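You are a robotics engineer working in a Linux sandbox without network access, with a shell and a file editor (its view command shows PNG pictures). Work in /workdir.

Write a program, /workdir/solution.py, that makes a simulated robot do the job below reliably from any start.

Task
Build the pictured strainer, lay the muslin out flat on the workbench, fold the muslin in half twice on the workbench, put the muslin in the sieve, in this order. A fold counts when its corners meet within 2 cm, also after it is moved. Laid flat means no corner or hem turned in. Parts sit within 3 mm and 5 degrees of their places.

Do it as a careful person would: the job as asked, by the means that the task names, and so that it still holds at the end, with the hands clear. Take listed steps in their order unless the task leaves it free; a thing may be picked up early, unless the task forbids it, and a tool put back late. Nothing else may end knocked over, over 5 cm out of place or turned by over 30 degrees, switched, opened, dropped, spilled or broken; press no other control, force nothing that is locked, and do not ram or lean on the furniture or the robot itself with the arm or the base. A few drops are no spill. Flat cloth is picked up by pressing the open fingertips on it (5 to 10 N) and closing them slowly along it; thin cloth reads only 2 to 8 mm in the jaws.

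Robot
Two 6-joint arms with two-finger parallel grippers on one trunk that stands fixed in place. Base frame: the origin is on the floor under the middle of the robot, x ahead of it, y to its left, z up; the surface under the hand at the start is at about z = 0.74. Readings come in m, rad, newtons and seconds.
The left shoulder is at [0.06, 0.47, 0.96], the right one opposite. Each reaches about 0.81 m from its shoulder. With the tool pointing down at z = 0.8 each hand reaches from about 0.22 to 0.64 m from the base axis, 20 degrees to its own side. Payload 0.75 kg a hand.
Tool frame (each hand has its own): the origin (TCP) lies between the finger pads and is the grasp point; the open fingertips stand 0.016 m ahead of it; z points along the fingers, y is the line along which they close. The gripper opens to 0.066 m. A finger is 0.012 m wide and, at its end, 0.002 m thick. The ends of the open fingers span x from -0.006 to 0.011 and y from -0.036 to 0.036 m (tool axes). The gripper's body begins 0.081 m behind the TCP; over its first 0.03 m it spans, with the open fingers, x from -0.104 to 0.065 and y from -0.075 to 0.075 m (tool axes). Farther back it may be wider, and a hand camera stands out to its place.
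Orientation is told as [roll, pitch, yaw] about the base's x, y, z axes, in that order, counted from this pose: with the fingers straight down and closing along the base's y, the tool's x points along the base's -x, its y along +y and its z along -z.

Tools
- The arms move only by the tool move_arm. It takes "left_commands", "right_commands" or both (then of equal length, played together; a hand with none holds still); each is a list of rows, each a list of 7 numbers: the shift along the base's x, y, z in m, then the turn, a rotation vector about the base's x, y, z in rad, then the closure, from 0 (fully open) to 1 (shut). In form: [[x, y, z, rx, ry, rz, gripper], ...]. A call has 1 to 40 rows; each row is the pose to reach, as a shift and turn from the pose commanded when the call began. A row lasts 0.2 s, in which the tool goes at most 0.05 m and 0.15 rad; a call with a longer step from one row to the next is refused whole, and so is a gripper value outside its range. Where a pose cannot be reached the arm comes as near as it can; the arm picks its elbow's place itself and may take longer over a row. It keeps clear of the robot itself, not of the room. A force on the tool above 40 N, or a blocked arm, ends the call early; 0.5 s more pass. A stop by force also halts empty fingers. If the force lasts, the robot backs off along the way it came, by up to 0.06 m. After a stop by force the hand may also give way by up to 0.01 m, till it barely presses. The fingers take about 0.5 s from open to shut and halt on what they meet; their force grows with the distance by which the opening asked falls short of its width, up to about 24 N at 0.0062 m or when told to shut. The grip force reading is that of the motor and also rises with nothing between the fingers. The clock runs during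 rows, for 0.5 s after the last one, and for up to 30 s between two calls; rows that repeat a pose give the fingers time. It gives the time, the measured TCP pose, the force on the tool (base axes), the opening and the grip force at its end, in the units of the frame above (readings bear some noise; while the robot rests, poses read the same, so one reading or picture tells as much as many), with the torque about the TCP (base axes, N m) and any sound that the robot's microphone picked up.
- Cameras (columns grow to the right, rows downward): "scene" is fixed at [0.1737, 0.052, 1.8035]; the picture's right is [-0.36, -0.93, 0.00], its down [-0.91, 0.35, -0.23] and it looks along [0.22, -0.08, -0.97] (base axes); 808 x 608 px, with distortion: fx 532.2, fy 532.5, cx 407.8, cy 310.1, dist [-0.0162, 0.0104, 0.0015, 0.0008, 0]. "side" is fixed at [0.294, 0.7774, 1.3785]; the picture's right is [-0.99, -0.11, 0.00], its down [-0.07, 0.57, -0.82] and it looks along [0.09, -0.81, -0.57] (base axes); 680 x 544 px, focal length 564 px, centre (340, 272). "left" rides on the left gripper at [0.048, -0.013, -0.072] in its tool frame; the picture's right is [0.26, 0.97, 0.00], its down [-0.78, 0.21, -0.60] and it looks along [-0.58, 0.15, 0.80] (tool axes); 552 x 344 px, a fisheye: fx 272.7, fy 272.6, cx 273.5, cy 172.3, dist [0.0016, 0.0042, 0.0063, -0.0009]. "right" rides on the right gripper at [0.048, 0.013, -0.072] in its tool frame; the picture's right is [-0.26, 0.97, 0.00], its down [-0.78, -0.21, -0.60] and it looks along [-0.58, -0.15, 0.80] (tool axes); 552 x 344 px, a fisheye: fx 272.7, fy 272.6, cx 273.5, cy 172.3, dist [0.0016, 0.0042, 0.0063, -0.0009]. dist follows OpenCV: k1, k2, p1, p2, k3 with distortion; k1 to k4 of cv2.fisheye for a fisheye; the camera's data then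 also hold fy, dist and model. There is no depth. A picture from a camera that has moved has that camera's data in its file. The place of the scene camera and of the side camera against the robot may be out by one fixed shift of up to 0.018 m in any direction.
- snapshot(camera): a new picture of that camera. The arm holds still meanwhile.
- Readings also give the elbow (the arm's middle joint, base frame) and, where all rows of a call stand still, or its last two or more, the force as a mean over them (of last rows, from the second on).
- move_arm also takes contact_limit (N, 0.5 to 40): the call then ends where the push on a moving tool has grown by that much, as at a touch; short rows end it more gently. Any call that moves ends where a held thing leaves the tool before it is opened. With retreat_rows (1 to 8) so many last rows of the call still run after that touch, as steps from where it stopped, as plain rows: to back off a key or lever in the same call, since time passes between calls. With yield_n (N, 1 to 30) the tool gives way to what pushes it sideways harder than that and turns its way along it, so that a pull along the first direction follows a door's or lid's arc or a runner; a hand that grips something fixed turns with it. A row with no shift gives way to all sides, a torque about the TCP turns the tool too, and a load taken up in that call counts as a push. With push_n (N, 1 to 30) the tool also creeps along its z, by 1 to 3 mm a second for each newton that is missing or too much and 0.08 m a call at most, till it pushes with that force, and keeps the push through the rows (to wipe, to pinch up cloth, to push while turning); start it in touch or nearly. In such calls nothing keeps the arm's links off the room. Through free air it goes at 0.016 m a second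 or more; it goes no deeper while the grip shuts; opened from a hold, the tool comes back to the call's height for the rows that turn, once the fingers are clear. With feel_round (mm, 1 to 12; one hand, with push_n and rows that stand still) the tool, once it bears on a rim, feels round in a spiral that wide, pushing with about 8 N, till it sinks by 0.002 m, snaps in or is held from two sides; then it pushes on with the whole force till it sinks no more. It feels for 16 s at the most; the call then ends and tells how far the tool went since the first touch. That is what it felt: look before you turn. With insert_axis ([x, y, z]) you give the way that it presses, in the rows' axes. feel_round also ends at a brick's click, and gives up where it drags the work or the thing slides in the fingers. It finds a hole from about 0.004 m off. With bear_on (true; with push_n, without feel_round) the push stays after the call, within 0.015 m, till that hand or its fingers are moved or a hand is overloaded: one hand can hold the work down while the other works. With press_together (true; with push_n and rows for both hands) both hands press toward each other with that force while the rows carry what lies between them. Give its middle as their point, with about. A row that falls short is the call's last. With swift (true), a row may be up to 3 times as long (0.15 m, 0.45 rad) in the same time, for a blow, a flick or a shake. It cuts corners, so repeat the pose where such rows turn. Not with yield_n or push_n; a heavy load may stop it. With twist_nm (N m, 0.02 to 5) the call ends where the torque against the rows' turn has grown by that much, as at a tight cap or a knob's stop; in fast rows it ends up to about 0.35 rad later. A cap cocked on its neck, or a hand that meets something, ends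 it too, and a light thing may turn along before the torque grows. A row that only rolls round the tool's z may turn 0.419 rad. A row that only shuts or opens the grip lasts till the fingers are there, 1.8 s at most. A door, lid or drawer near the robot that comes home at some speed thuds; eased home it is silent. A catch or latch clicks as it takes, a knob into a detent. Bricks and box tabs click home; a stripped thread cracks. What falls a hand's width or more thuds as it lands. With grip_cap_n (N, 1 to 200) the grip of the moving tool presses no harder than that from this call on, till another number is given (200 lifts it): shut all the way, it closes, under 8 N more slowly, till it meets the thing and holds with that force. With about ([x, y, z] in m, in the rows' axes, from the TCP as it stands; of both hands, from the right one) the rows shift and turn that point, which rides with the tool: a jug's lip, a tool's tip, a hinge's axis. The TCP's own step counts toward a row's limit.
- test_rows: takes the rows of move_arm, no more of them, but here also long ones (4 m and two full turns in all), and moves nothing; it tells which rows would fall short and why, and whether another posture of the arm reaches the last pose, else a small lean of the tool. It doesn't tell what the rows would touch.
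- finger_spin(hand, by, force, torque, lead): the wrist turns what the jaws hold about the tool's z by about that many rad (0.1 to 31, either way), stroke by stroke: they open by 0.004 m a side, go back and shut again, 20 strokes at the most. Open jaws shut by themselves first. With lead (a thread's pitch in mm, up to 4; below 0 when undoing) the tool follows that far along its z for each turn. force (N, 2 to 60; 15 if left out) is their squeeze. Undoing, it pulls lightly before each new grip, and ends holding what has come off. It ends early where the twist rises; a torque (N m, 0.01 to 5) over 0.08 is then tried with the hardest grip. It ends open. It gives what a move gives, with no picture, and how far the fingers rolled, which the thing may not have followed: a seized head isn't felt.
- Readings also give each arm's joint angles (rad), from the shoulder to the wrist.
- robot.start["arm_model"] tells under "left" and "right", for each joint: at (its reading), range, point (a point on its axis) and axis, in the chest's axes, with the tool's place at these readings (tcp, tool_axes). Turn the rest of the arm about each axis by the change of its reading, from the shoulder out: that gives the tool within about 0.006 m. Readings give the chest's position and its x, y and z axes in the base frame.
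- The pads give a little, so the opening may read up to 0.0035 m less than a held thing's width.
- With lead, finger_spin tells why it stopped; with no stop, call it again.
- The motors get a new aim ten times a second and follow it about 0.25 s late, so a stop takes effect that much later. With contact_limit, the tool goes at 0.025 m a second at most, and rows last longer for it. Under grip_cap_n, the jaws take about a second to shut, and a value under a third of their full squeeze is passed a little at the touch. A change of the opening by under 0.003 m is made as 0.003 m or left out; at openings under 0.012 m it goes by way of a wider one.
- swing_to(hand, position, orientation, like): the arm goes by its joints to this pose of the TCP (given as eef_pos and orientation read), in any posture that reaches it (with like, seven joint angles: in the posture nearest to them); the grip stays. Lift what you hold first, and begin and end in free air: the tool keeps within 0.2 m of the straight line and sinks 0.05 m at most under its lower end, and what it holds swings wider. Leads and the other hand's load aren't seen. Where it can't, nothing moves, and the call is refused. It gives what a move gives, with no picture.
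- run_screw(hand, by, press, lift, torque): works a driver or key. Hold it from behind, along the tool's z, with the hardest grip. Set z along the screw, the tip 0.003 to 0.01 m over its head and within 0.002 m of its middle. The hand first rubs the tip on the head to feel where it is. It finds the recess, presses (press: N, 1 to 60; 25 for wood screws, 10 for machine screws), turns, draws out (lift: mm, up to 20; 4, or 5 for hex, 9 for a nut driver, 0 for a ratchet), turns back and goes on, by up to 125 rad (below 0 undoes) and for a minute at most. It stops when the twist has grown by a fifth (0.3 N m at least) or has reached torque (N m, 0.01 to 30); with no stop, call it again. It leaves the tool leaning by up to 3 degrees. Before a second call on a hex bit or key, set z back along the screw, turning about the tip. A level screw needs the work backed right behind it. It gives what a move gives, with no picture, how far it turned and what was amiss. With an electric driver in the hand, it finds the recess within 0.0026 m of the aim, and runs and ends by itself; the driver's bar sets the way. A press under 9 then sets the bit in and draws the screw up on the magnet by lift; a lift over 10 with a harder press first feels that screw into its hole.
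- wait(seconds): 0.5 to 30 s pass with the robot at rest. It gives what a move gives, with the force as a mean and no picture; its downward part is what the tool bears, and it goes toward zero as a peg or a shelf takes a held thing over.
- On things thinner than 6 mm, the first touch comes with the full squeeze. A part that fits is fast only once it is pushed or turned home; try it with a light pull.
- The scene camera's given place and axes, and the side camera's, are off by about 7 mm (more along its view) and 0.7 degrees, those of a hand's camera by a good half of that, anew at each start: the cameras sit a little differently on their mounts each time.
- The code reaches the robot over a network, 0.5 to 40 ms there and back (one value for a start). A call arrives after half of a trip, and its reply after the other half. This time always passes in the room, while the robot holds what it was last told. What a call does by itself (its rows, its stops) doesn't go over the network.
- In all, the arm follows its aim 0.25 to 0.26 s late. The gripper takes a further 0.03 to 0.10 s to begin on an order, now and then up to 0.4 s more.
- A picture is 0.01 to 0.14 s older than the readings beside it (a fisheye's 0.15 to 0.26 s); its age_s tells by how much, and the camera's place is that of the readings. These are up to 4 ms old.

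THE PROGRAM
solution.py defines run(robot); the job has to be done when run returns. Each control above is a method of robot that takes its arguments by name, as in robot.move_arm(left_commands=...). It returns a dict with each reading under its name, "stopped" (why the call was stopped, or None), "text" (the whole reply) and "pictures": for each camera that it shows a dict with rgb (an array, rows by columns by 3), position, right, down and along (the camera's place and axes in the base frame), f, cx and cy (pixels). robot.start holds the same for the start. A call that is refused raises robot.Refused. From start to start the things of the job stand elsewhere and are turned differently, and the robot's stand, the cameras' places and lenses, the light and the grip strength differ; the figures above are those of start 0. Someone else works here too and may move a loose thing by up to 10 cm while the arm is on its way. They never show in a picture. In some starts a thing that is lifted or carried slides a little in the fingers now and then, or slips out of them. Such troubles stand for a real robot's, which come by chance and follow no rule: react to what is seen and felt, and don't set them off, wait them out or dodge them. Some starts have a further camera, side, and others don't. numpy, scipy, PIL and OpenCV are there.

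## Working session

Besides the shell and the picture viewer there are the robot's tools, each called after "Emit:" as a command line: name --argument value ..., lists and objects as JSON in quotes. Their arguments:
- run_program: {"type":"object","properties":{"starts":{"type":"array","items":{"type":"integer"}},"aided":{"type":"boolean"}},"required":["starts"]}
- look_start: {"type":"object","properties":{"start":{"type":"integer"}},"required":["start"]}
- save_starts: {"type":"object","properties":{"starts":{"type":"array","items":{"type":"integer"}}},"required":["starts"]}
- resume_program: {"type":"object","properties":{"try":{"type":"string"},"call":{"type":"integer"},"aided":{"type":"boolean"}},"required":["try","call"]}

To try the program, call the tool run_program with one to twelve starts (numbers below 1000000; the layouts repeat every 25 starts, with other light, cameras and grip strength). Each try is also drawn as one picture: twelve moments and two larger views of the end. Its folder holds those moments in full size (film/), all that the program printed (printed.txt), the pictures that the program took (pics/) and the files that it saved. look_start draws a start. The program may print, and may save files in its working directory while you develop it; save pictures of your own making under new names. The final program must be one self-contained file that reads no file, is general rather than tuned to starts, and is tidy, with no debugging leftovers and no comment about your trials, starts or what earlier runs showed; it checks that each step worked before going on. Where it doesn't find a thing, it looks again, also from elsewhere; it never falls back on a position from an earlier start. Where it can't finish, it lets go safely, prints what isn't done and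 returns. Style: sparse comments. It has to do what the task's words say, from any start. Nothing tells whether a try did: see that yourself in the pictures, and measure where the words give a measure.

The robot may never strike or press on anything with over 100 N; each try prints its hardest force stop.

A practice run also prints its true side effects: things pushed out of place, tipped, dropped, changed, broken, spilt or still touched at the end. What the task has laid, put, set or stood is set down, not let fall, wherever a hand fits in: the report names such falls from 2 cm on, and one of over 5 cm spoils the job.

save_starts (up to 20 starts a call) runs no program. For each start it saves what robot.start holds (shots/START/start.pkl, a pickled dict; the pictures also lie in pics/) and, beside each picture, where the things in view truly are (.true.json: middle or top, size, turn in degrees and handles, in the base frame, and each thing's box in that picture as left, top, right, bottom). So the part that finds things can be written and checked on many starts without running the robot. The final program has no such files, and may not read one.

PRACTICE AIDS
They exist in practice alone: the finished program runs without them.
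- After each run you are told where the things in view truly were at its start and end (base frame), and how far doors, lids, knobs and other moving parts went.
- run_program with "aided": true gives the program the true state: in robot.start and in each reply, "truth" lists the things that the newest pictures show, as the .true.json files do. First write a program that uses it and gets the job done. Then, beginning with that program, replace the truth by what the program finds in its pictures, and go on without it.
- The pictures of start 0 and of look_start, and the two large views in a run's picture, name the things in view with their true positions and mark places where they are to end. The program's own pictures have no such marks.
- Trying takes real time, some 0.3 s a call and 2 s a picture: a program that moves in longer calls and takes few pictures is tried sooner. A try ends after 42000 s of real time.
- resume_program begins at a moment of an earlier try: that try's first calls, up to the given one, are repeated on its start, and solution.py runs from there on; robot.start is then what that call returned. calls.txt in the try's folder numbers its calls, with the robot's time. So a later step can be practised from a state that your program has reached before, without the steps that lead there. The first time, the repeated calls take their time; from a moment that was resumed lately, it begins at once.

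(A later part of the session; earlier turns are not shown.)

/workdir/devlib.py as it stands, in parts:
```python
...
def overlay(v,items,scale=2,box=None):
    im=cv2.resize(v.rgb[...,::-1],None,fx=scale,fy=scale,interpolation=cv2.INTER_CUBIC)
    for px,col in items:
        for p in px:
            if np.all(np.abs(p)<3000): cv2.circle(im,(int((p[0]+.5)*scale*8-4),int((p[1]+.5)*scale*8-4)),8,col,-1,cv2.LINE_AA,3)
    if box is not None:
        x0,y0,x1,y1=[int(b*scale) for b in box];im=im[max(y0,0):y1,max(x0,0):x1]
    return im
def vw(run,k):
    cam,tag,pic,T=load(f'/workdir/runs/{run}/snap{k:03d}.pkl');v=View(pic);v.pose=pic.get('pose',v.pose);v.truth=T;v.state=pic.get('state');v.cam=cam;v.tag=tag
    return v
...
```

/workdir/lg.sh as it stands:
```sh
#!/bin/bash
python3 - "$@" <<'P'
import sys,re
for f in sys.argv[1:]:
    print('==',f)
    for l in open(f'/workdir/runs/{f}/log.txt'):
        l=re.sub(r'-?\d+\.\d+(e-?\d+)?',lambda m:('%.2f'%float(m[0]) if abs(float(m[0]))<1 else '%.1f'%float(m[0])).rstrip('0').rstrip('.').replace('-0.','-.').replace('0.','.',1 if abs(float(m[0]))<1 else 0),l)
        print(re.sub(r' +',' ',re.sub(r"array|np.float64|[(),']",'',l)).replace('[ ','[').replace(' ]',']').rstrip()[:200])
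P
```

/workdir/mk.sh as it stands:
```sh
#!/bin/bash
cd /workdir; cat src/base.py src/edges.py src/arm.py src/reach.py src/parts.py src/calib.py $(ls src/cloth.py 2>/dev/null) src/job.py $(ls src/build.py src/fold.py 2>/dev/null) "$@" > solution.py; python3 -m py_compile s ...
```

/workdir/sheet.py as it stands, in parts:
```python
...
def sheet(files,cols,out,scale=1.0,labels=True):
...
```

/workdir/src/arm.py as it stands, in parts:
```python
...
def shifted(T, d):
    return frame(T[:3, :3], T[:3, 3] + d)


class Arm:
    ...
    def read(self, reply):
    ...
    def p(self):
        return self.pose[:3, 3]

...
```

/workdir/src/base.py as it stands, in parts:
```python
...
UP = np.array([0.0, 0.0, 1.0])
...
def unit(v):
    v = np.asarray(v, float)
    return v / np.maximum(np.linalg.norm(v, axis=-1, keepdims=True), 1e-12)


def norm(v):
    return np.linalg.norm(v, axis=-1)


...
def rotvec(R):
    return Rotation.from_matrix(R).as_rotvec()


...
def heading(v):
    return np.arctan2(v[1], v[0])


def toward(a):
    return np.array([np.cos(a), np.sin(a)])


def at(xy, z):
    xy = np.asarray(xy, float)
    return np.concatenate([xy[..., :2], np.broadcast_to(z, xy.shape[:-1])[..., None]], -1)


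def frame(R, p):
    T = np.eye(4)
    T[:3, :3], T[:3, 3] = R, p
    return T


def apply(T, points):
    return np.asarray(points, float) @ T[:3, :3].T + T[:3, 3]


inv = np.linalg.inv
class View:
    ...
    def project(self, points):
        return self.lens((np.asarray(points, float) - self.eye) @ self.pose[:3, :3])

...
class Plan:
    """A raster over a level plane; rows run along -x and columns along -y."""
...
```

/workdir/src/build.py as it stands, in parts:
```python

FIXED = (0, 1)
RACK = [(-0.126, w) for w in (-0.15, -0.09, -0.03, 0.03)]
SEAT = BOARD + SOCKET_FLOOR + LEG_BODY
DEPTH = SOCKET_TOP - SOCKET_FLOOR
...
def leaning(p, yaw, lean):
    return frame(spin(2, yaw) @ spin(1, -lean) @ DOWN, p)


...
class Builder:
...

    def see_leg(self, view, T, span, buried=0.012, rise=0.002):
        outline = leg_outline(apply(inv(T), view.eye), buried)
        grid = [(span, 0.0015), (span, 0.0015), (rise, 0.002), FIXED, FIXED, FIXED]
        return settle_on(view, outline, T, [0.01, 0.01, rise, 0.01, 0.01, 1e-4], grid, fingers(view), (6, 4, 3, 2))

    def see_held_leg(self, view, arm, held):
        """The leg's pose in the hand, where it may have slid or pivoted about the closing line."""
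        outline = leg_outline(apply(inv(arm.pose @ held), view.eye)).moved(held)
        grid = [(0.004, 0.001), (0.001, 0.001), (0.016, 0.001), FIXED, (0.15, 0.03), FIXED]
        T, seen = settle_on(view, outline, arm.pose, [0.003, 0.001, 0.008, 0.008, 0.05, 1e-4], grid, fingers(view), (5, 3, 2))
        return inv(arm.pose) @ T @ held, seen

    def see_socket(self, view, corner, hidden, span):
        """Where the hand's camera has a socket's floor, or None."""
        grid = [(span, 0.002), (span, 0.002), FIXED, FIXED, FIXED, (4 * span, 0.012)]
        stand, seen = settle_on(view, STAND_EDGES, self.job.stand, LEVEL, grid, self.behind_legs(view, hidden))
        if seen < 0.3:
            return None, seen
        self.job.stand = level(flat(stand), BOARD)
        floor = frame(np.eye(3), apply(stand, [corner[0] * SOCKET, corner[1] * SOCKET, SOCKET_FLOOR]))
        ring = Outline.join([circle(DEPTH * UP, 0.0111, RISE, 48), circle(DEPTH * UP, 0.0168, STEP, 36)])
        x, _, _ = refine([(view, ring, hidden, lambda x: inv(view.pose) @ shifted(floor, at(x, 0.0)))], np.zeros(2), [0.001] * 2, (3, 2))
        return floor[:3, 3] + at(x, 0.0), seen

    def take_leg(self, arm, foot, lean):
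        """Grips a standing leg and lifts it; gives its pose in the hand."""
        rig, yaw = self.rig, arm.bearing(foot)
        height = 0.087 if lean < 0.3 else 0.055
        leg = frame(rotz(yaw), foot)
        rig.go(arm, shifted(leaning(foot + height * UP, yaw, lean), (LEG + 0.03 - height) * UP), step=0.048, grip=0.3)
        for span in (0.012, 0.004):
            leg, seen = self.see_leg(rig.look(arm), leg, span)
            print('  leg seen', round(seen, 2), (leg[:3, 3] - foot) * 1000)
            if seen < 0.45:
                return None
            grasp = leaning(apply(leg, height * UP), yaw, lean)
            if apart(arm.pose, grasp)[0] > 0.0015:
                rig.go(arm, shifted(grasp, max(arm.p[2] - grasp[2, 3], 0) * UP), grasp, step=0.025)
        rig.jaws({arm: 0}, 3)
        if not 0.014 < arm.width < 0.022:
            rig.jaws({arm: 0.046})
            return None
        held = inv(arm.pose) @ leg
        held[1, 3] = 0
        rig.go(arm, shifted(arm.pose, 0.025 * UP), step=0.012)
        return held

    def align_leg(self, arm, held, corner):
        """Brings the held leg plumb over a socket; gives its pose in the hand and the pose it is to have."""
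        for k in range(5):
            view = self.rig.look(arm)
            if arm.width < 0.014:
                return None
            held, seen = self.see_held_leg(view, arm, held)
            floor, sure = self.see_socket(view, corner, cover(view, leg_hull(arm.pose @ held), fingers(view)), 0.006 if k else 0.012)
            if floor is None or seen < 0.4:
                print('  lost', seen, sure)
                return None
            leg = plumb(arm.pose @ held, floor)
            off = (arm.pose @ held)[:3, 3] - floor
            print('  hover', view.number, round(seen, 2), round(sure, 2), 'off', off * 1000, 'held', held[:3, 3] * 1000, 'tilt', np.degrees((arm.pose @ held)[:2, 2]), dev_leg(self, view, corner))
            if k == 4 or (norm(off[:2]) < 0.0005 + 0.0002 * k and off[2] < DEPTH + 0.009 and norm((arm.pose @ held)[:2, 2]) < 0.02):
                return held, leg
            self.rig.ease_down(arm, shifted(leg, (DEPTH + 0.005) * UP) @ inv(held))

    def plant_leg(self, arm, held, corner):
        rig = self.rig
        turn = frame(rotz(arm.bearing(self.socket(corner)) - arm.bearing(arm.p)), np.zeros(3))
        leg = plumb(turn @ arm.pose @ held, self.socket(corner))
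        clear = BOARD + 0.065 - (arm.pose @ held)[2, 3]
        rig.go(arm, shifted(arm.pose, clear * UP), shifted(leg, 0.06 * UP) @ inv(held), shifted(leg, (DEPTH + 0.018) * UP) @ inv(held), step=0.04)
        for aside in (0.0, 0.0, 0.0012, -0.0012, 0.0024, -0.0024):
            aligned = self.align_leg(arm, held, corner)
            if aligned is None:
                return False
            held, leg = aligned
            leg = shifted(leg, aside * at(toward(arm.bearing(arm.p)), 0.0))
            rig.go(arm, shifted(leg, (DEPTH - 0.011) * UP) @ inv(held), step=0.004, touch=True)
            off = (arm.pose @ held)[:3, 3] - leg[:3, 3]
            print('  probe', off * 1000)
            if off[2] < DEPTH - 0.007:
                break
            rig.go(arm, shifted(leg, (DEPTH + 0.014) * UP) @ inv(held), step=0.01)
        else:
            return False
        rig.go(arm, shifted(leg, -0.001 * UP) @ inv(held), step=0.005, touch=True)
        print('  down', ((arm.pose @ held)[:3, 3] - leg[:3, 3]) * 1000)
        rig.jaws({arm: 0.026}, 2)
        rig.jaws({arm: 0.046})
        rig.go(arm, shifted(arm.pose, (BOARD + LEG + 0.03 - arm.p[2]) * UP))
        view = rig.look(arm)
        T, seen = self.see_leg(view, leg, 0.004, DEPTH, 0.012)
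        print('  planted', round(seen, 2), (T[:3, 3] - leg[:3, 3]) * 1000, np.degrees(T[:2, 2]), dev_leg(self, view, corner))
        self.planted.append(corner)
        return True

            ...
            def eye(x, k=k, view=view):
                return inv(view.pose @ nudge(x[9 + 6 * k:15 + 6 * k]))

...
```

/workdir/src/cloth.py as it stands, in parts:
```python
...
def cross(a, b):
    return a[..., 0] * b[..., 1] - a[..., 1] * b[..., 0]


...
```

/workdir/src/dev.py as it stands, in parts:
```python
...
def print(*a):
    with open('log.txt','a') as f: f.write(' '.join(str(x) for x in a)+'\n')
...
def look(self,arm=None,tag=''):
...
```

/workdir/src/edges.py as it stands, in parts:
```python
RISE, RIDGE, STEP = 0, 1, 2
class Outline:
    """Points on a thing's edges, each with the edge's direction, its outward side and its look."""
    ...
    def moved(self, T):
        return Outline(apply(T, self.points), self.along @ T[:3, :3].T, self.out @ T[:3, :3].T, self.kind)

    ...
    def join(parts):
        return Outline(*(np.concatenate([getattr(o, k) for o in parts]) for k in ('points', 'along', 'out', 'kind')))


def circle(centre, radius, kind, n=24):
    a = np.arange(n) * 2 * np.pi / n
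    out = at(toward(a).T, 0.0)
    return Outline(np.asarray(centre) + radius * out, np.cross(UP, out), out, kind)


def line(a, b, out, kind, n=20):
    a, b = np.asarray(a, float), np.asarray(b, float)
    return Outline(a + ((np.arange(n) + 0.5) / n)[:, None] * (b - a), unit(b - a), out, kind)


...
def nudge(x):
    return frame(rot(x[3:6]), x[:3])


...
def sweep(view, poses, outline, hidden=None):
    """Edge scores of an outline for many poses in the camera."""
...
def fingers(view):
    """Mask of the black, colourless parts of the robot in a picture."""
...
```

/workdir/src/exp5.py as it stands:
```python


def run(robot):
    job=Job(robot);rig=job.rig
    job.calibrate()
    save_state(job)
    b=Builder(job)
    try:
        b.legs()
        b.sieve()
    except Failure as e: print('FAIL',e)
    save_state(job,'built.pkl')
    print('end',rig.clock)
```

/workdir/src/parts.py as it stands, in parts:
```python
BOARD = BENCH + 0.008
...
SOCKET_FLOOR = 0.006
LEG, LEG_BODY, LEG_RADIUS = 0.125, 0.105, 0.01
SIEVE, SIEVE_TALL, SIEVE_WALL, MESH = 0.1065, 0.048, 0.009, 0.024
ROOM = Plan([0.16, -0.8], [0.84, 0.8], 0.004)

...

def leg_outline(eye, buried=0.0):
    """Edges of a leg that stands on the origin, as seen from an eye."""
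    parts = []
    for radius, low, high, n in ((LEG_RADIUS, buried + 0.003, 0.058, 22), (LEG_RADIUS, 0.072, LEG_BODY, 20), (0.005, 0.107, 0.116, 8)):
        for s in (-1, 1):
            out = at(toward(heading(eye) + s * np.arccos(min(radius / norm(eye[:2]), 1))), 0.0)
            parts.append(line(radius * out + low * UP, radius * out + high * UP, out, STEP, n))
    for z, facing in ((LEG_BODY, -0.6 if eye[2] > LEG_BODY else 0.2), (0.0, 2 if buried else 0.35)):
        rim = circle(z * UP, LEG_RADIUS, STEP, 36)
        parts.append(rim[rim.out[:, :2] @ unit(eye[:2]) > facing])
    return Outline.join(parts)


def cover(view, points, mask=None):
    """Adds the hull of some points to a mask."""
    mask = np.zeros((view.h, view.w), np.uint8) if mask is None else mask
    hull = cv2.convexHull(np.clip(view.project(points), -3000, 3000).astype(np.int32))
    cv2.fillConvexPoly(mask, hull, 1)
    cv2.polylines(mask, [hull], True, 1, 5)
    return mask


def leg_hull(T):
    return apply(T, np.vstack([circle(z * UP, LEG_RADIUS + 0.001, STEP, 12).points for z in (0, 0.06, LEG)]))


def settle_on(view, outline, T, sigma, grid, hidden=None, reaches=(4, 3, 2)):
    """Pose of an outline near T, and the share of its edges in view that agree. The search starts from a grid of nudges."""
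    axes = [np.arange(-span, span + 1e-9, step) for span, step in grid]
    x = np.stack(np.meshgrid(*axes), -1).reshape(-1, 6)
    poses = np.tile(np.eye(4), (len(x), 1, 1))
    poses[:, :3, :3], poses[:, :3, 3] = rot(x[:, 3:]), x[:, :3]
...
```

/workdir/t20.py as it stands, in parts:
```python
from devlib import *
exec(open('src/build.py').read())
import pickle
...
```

View /workdir/v/a.png

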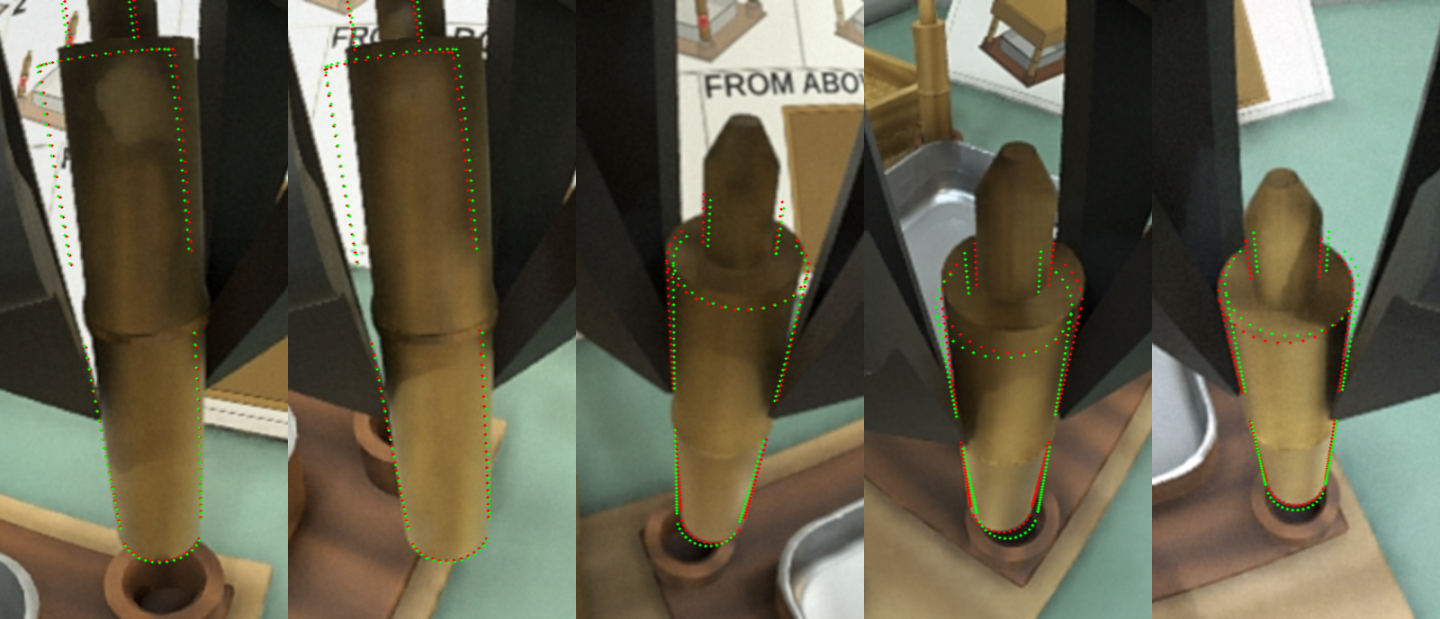

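```bash
cd /workdir; python3 - <<'P'
s=open('src/parts.py').read()
s=s.replace("LEG, LEG_BODY, LEG_RADIUS = 0.125, 0.105, 0.01","LEG, LEG_BODY, LEG_RADIUS = 0.125, 0.1073, 0.01")
s=s.replace("(0.005, 0.107, 0.116, 8)","(0.005, 0.109, 0.117, 8)")
open('src/parts.py','w').write(s)
s=open('src/build.py').read()
s=s.replace("SEAT = BOARD + SOCKET_FLOOR + LEG_BODY","SEAT = BOARD + 0.111")
a=s.index('    def see_held_leg');b=s.index('    def see_socket')
s=s[:a]+'''    def see_held_leg(self, view, arm, held):
        """The leg's pose in the hand, where it may have slid or pivoted about the closing line."""
        axis = held[:3, 2]
        across = unit(np.cross([0, 1, 0], axis))
        grip = frame(np.column_stack([across, np.cross(axis, across), axis]), np.zeros(3))
        outline = leg_outline(apply(inv(arm.pose @ held), view.eye)).moved(inv(grip) @ held)
        fits = []
        for shift, slide, pivot in ((0.001, 0.002, 0.03), (0.006, 0.02, 0.21)):
            grid = [(shift, shift / 2), (0.0015, 0.0015), (slide, 0.002), (0.06, 0.03), (pivot, 0.03), FIXED]
            fits.append(settle_on(view, outline, arm.pose @ grip, [0.004, 0.002, slide, 0.04, 2 * pivot, 1e-4], grid, fingers(view), (5, 3, 2)))
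            if fits[0][1] > 0.8:
                break
        T, seen = fits[0] if fits[-1][1] < fits[0][1] + 0.1 else fits[-1]
        return inv(arm.pose) @ T @ inv(grip) @ held, seen

'''+s[b:]
s=s.replace("if seen < 0.3:\n            return None, seen","if seen < 0.22:\n            return None, seen")
s=s.replace("off[2] < DEPTH + 0.009 and","DEPTH + 0.002 < off[2] < DEPTH + 0.013 and").replace("shifted(leg, (DEPTH + 0.005) * UP) @ inv(held))","shifted(leg, (DEPTH + 0.008) * UP) @ inv(held))")
s=s.replace("(DEPTH + 0.018) * UP","(DEPTH + 0.016) * UP").replace("(DEPTH + 0.014) * UP","(DEPTH + 0.016) * UP")
open('src/build.py','w').write(s)
P
cat > t21.py <<'P'
from devlib import *
exec(open('src/build.py').read())
ims=[]
class A: pass
for run,k,lean,h in (('017_start1',20,.48,.055),('017_start1',22,.48,.055),('017_start0',20,.36,.055),('017_start0',25,.15,.087),('017_start0',38,.06,.087),('017_start2',38,0,.087),('017_start0',44,0,.087),('017_start2',20,.36,.055)):
    v=vw(run,k);a=A();a.pose=P=v.state[v.cam]['pose']
    held=inv(leaning(h*UP,0,lean));t=time.time()
    H,seen=Builder.see_held_leg(None,v,a,held)
    print(k,seen,H[:3,3]*1000,held[:3,3]*1000,np.degrees(rotvec((inv(held)@H)[:3,:3])),time.time()-t)
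    c=v.project(apply(P@held,[0,0,.05]))
    im=overlay(v,[(v.project(apply(P@H,leg_outline(apply(inv(P@H),v.eye)).points)),(0,0,255))],2,(c[0]-55,0,c[0]+55,344))
    ims.append(im[::-1,::-1])
sheet(ims,8,'v/a.png',0.8,['']*8)
P
python3 t21.py
```

```text
20 0.9223300970873787 [24.8853  0.5577 49.5458] [25.3979  0.     48.7847] [ 2.0392 -1.5644 -0.    ] 0.06529378890991211
22 0.8 [24.7301  0.7586 49.5814] [25.3979  0.     48.7847] [ 2.1561 -1.5657 -0.    ] 0.5314488410949707
20 0.9259259259259259 [17.0588 -0.5733 51.501 ] [19.3751  0.     51.4743] [ 0.146  -1.5779 -0.    ] 0.05340433120727539
25 0.7301587301587301 [11.7913 -1.2035 85.4992] [13.0011  0.     86.0231] [-0.8746 -1.6964  0.    ] 0.5644938945770264
38 0.9444444444444444 [ 3.2649  1.6316 83.9195] [ 5.2169  0.     86.8434] [ 1.6492 -0.9585 -0.    ] 0.05106830596923828
38 0.7941176470588235 [-1.631   0.2189 87.1437] [-0.  0. 87.] [-0.3395 -1.1703  0.    ] 0.5670030117034912
44 0.7580645161290323 [ 2.2711 -1.8778 88.1205] [-0.  0. 87.] [-1.5628  0.5148 -0.    ] 0.5508425235748291
20 0.7938144329896907 [20.0961 -0.1106 52.979 ] [19.3751  0.     51.4743] [-0.7463 -0.8877 -0.    ] 0.5608882904052734
```

View /workdir/v/a.png

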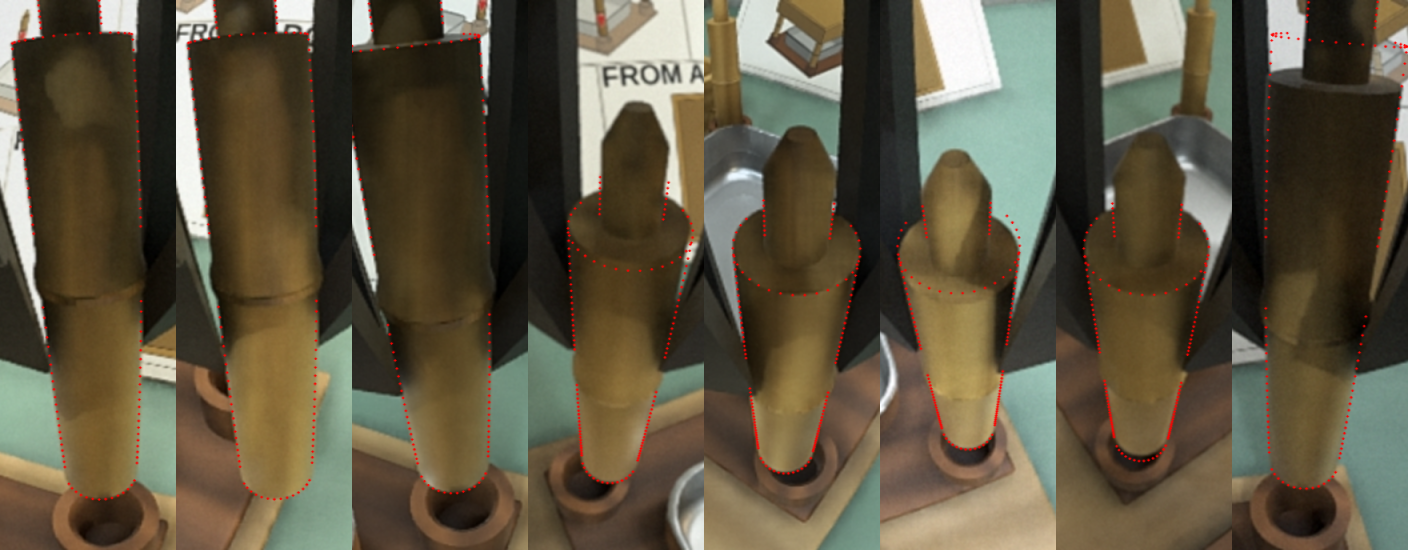

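```bash
cd /workdir; python3 - <<'P'
s=open('src/parts.py').read()
a=s.index('def leg_outline');b=s.index('def cover(')
s=s[:a]+'''def leg_outline(eye, buried=0.0):
    """Edges of a leg that stands on the origin, as seen from an eye: its sides and its ends."""
    sides, ends = [], []
    for radius, low, high, n in ((LEG_RADIUS, buried + 0.003, 0.058, 22), (LEG_RADIUS, 0.072, 0.103, 20), (0.005, 0.109, 0.117, 8)):
        for s in (-1, 1):
            out = at(toward(heading(eye) + s * np.arccos(min(radius / norm(eye[:2]), 1))), 0.0)
            (sides if radius == LEG_RADIUS else ends).append(line(radius * out + low * UP, radius * out + high * UP, out, STEP, n))
    for z, facing in ((LEG_BODY, -0.6 if eye[2] > LEG_BODY else 0.2), (0.0, 2 if buried else 0.35)):
        rim = circle(z * UP, LEG_RADIUS, STEP, 48)
        ends.append(rim[rim.out[:, :2] @ unit(eye[:2]) > facing])
    return Outline.join(sides), Outline.join(ends)


def fit_leg(view, leg, pivot, shift, slide, tilt, buried=0.0):
    """A leg's pose near a guess, searched by shifts, slides along its axis and tilts about a point on it; and the share seen."""
    hidden, mid = fingers(view), frame(np.eye(3), pivot * UP)

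    def edges():
        return [o.moved(inv(mid)) for o in leg_outline(apply(inv(leg), view.eye), buried)]

    grid = [(shift[0], 0.001), (shift[1], 0.001), FIXED, (tilt[0], 0.02), (tilt[1], 0.02), FIXED]
    sigma = [0.005, 0.005, 1e-4, tilt[0] + 0.01, tilt[1] + 0.01, 1e-4]
    leg = settle_on(view, edges()[0], leg @ mid, sigma, grid, hidden, (5, 3, 2))[0] @ inv(mid)
    slides = np.arange(-slide, slide, 0.0003)
    score = sweep(view, [inv(view.pose) @ shifted(leg @ mid, d * leg[:3, 2]) for d in slides], edges()[1], hidden)
    leg = shifted(leg, slides[np.argmax(score * (1 - 0.2 * np.abs(slides) / slide))] * leg[:3, 2])
    T, seen = settle_on(view, Outline.join(edges()), leg @ mid, [0.002] * 3 + [0.02, 0.02, 1e-4], [FIXED] * 6, hidden, (3, 2))
    return T @ inv(mid), seen


'''+s[b:]
s=s.replace("ROOM = Plan(","FIXED = (0, 1)\nROOM = Plan(")
open('src/parts.py','w').write(s)
s=open('src/build.py').read()
s=s.replace("FIXED = (0, 1)\n","")
a=s.index('    def see_leg');b=s.index('    def see_socket')
s=s[:a]+'''    def see_held_leg(self, view, arm, held):
        """The leg's pose in the hand, where it may have slid or pivoted about the closing line."""
        across = unit(np.cross([0, 1, 0], held[:3, 2]))
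        leg = arm.pose @ frame(np.column_stack([across, np.cross(held[:3, 2], across), held[:3, 2]]), held[:3, 3])
        fits = []
        for shift, slide, pivot in ((0.002, 0.007, 0.04), (0.007, 0.025, 0.3)):
            fits.append(fit_leg(view, leg, inv(held)[2, 3], (shift, 0.002), slide, (0.04, pivot)))
            if fits[0][1] > 0.8:
                break
        leg, seen = fits[0] if fits[-1][1] < fits[0][1] + 0.1 else fits[-1]
        return inv(arm.pose) @ leg, seen

'''+s[b:]
s=s.replace("leg, seen = self.see_leg(rig.look(arm), leg, span)","leg, seen = fit_leg(rig.look(arm), leg, 0.0, (span, span), 0.004, (0.0, 0.0), 0.012)")
s=s.replace("T, seen = self.see_leg(view, leg, 0.004, DEPTH, 0.012)","T, seen = fit_leg(view, leg, 0.0, (0.004, 0.004), 0.025, (0.06, 0.06), DEPTH)")
open('src/build.py','w').write(s)
P
python3 t21.py
```

```text
20 0.9196428571428571 [24.8488  0.5628 49.5496] [25.3979  0.     48.7847] [ 2.0418 -1.6909 -0.0006] 0.06099677085876465Traceback (most recent call last):
  File "/workdir/t21.py", line 11, in <module>
    im=overlay(v,[(v.project(apply(P@H,leg_outline(apply(inv(P@H),v.eye)).points)),(0,0,255))],2,(c[0]-55,0,c[0]+55,344))
                                       ^^^^^^^^^^^^^^^^^^^^^^^^^^^^^^^^^^^^^^^^^
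AttributeError: 'tuple' object has no attribute 'points'
```

View /workdir/v/a.png

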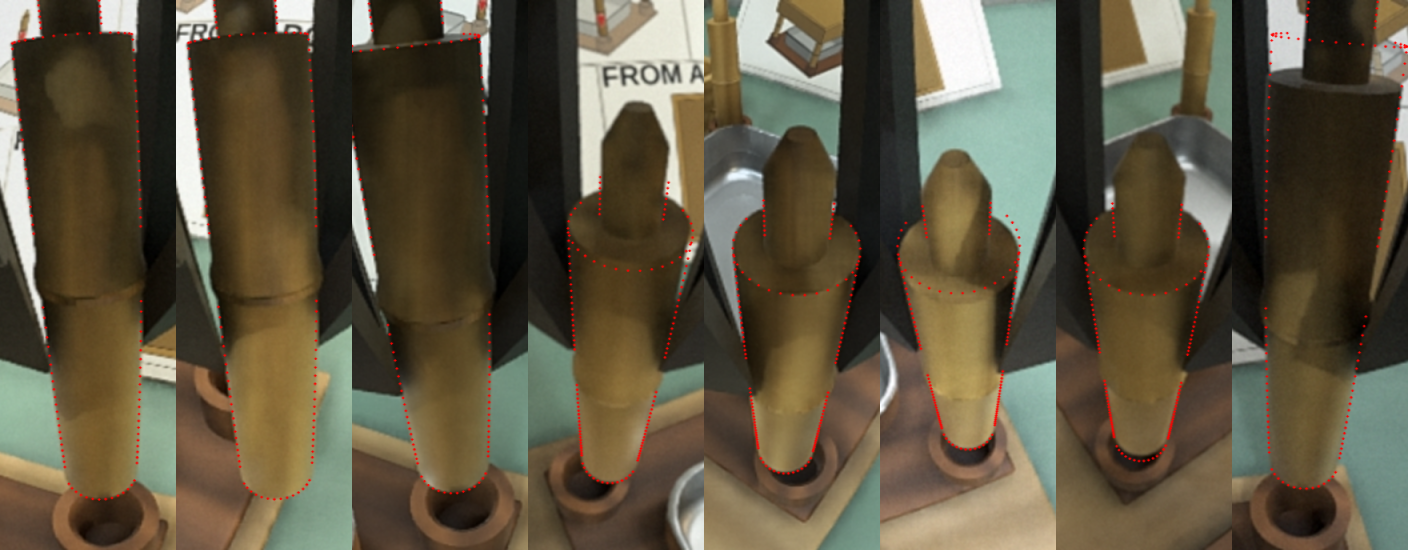

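```bash
cd /workdir; sed -i 's/leg_outline(apply(inv(P@H),v.eye)).points/Outline.join(leg_outline(apply(inv(P@H),v.eye))).points/; s/0.8,\[/0.65,[/' t21.py; python3 t21.py
```

```text
20 0.9196428571428571 [24.8488  0.5628 49.5496] [25.3979  0.     48.7847] [ 2.0418 -1.6909 -0.0006] 0.07329702377319336
22 0.8035714285714286 [27.6764  1.4588 48.2367] [25.3979  0.     48.7847] [ 2.6684  0.9073 -0.0131] 0.05733180046081543
20 0.8347107438016529 [19.7349  0.0229 50.9091] [19.3751  0.     51.4743] [0.5635 0.3573 0.002 ] 0.056191205978393555
25 0.8695652173913043 [11.8436 -1.2976 85.8024] [13.0011  0.     86.0231] [-1.2671 -0.77    0.0086] 0.05838179588317871
38 0.8583333333333333 [ 4.654   2.2063 84.1376] [ 5.2169  0.     86.8434] [ 1.9858 -0.1216 -0.0037] 0.05813241004943848
38 0.8260869565217391 [-2.1375  0.3398 89.5689] [-0.  0. 87.] [-0.223  -1.6716  0.0038] 0.05971336364746094
44 0.7985611510791367 [ 0.6835 -1.5049 87.9391] [-0.  0. 87.] [-1.3895 -0.3398  0.0115] 0.24881505966186523
20 0.8738738738738738 [19.4824  0.3741 58.5535] [19.3751  0.     51.4743] [-0.3869 -2.5918  0.0066] 0.060425519943237305
```

View /workdir/v/a.png

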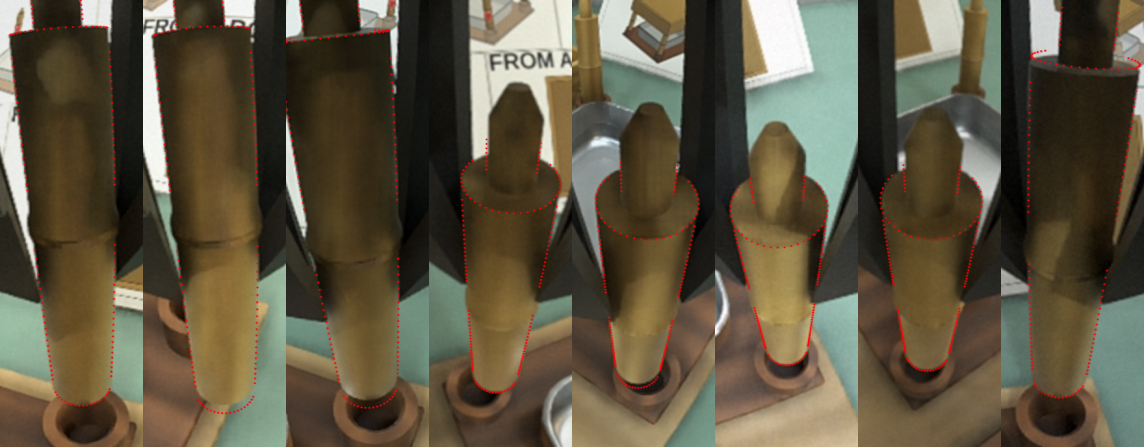

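```bash
cd /workdir; python3 - <<'P'
s=open('src/parts.py').read()
a=s.index('def leg_outline');b=s.index('def cover(')
s=s[:a]+'''def leg_outline(eye, buried=0.0):
    """Edges of a leg that stands on the origin, as seen from an eye: its sides, its top and its foot."""
    lines = []
    for radius, low, high, n in ((LEG_RADIUS, buried + 0.003, 0.058, 22), (LEG_RADIUS, 0.072, 0.103, 20), (0.005, 0.109, 0.117, 8)):
        for s in (-1, 1):
            out = at(toward(heading(eye) + s * np.arccos(min(radius / norm(eye[:2]), 1))), 0.0)
            lines.append(line(radius * out + low * UP, radius * out + high * UP, out, STEP, n))
    top, foot = circle(LEG_BODY * UP, LEG_RADIUS, STEP, 48), circle(np.zeros(3), LEG_RADIUS, RISE, 64)
    foot.out *= -1
    top = top[top.out[:, :2] @ unit(eye[:2]) > (-0.6 if eye[2] > LEG_BODY + 0.02 else 0.2)]
    return Outline.join(lines[:4]), Outline.join([top, *lines[4:]]), foot[(foot.out[:, :2] @ unit(eye[:2]) < -0.35) & (buried == 0)]


def fit_leg(view, leg, pivot, shift, slide, tilt, buried=0.0):
    """A leg's pose near a guess, searched by shifts, slides along its axis and tilts about a point on it; and the share seen."""
    hidden, mid, top = fingers(view), frame(np.eye(3), pivot * UP), frame(np.eye(3), LEG_BODY * UP)

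    def edges():
        return leg_outline(apply(inv(leg), view.eye), buried)

    def scan(outline, moves):
        score = sweep(view, inv(view.pose) @ leg @ np.array(moves), outline, hidden)
        return leg @ moves[np.argmax(score - 0.015 * np.abs(np.linspace(-1, 1, len(moves))))]

    grid = [(shift[0], 0.001), (shift[1], 0.001), FIXED, (tilt[0], 0.02), (tilt[1], 0.02), FIXED]
    sigma = [0.005, 0.005, 1e-4, tilt[0] + 0.01, tilt[1] + 0.01, 1e-4]
    leg = settle_on(view, edges()[0].moved(inv(mid)), leg @ mid, sigma, grid, hidden, (5, 3, 2))[0] @ inv(mid)
    leg = scan(edges()[1], [frame(np.eye(3), d * UP) for d in np.arange(-slide, slide, 0.0003)])
    if not buried:
        axis = unit(np.cross(UP, apply(inv(leg), view.eye)))
        leg = scan(edges()[2], [top @ nudge([0, 0, 0, *(a * axis)]) @ inv(top) for a in np.arange(-0.07, 0.07, 0.002)])
    T, seen = settle_on(view, Outline.join(edges()).moved(inv(mid)), leg @ mid, [0.002] * 3 + [0.02, 0.02, 1e-4], [FIXED] * 6, hidden, (3, 2))
    return T @ inv(mid), seen


'''+s[b:]
open('src/parts.py','w').write(s)
P
python3 t21.py
```

```text
20 0.8879310344827587 [24.8145  0.5406 49.565 ] [25.3979  0.     48.7847] [ 1.9986 -1.9209 -0.0059] 0.0726311206817627
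22 0.6935483870967742 [24.8888  0.7639 49.4832] [25.3979  0.     48.7847] [ 2.2565 -0.9001 -0.0475] 0.23563432693481445
20 1.0 [16.9777 -0.6006 51.5149] [19.3751  0.     51.4743] [ 0.1314 -1.6221 -0.0054] 0.06247901916503906
25 0.8827586206896552 [11.8051 -1.264  85.7854] [13.0011  0.     86.0231] [-1.2454 -0.7992  0.0101] 0.05958962440490723
38 0.9133858267716536 [ 3.1692  1.5548 83.9751] [ 5.2169  0.     86.8434] [ 1.6231 -0.9766 -0.02  ] 0.06084251403808594
38 0.8360655737704918 [-2.1514  0.3442 89.6208] [-0.  0. 87.] [-0.2206 -1.6608  0.0038] 0.05953860282897949
44 0.8287671232876712 [ 0.5982 -1.4129 88.0507] [-0.  0. 87.] [-1.3424 -0.3649  0.0123] 0.06043410301208496
20 0.926605504587156 [19.4602  0.3833 58.5519] [19.3751  0.     51.4743] [-0.3796 -2.6151  0.0063] 0.06105375289916992
```

View /workdir/v/a.png

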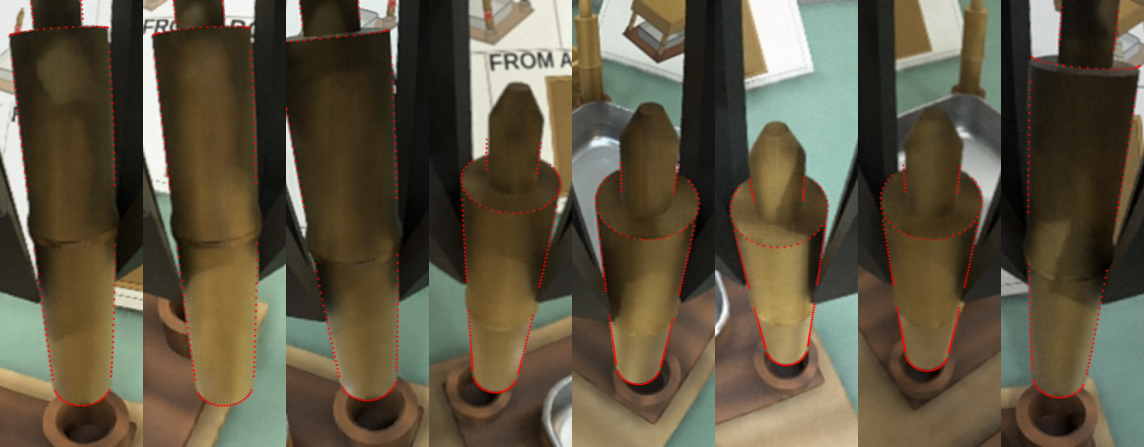

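```bash
cd /workdir; ./mk.sh src/dev.py src/exp5.py; cat > bl.sh <<'P'
#!/bin/bash
# brief build log
for r in "$@"; do ./lg.sh $r | awk '/^==/{printf "\n%s ",$2} /^corner/{printf "\n  %s %s: ",substr($4,1,1),$5} /hover/{printf "h"} /probe/{printf "p(%s ",$4} /planted/{s=$0;sub(/.*planted/,"",s);printf "%s",s} /^sieve/{printf "\n  sieve %s %s ",$3,$4} /watch/{printf "w"} /lost|FAIL|STOP|end/{printf " | %s",$0}'; done; echo
P
chmod +x bl.sh
```

```text
(no output)
```

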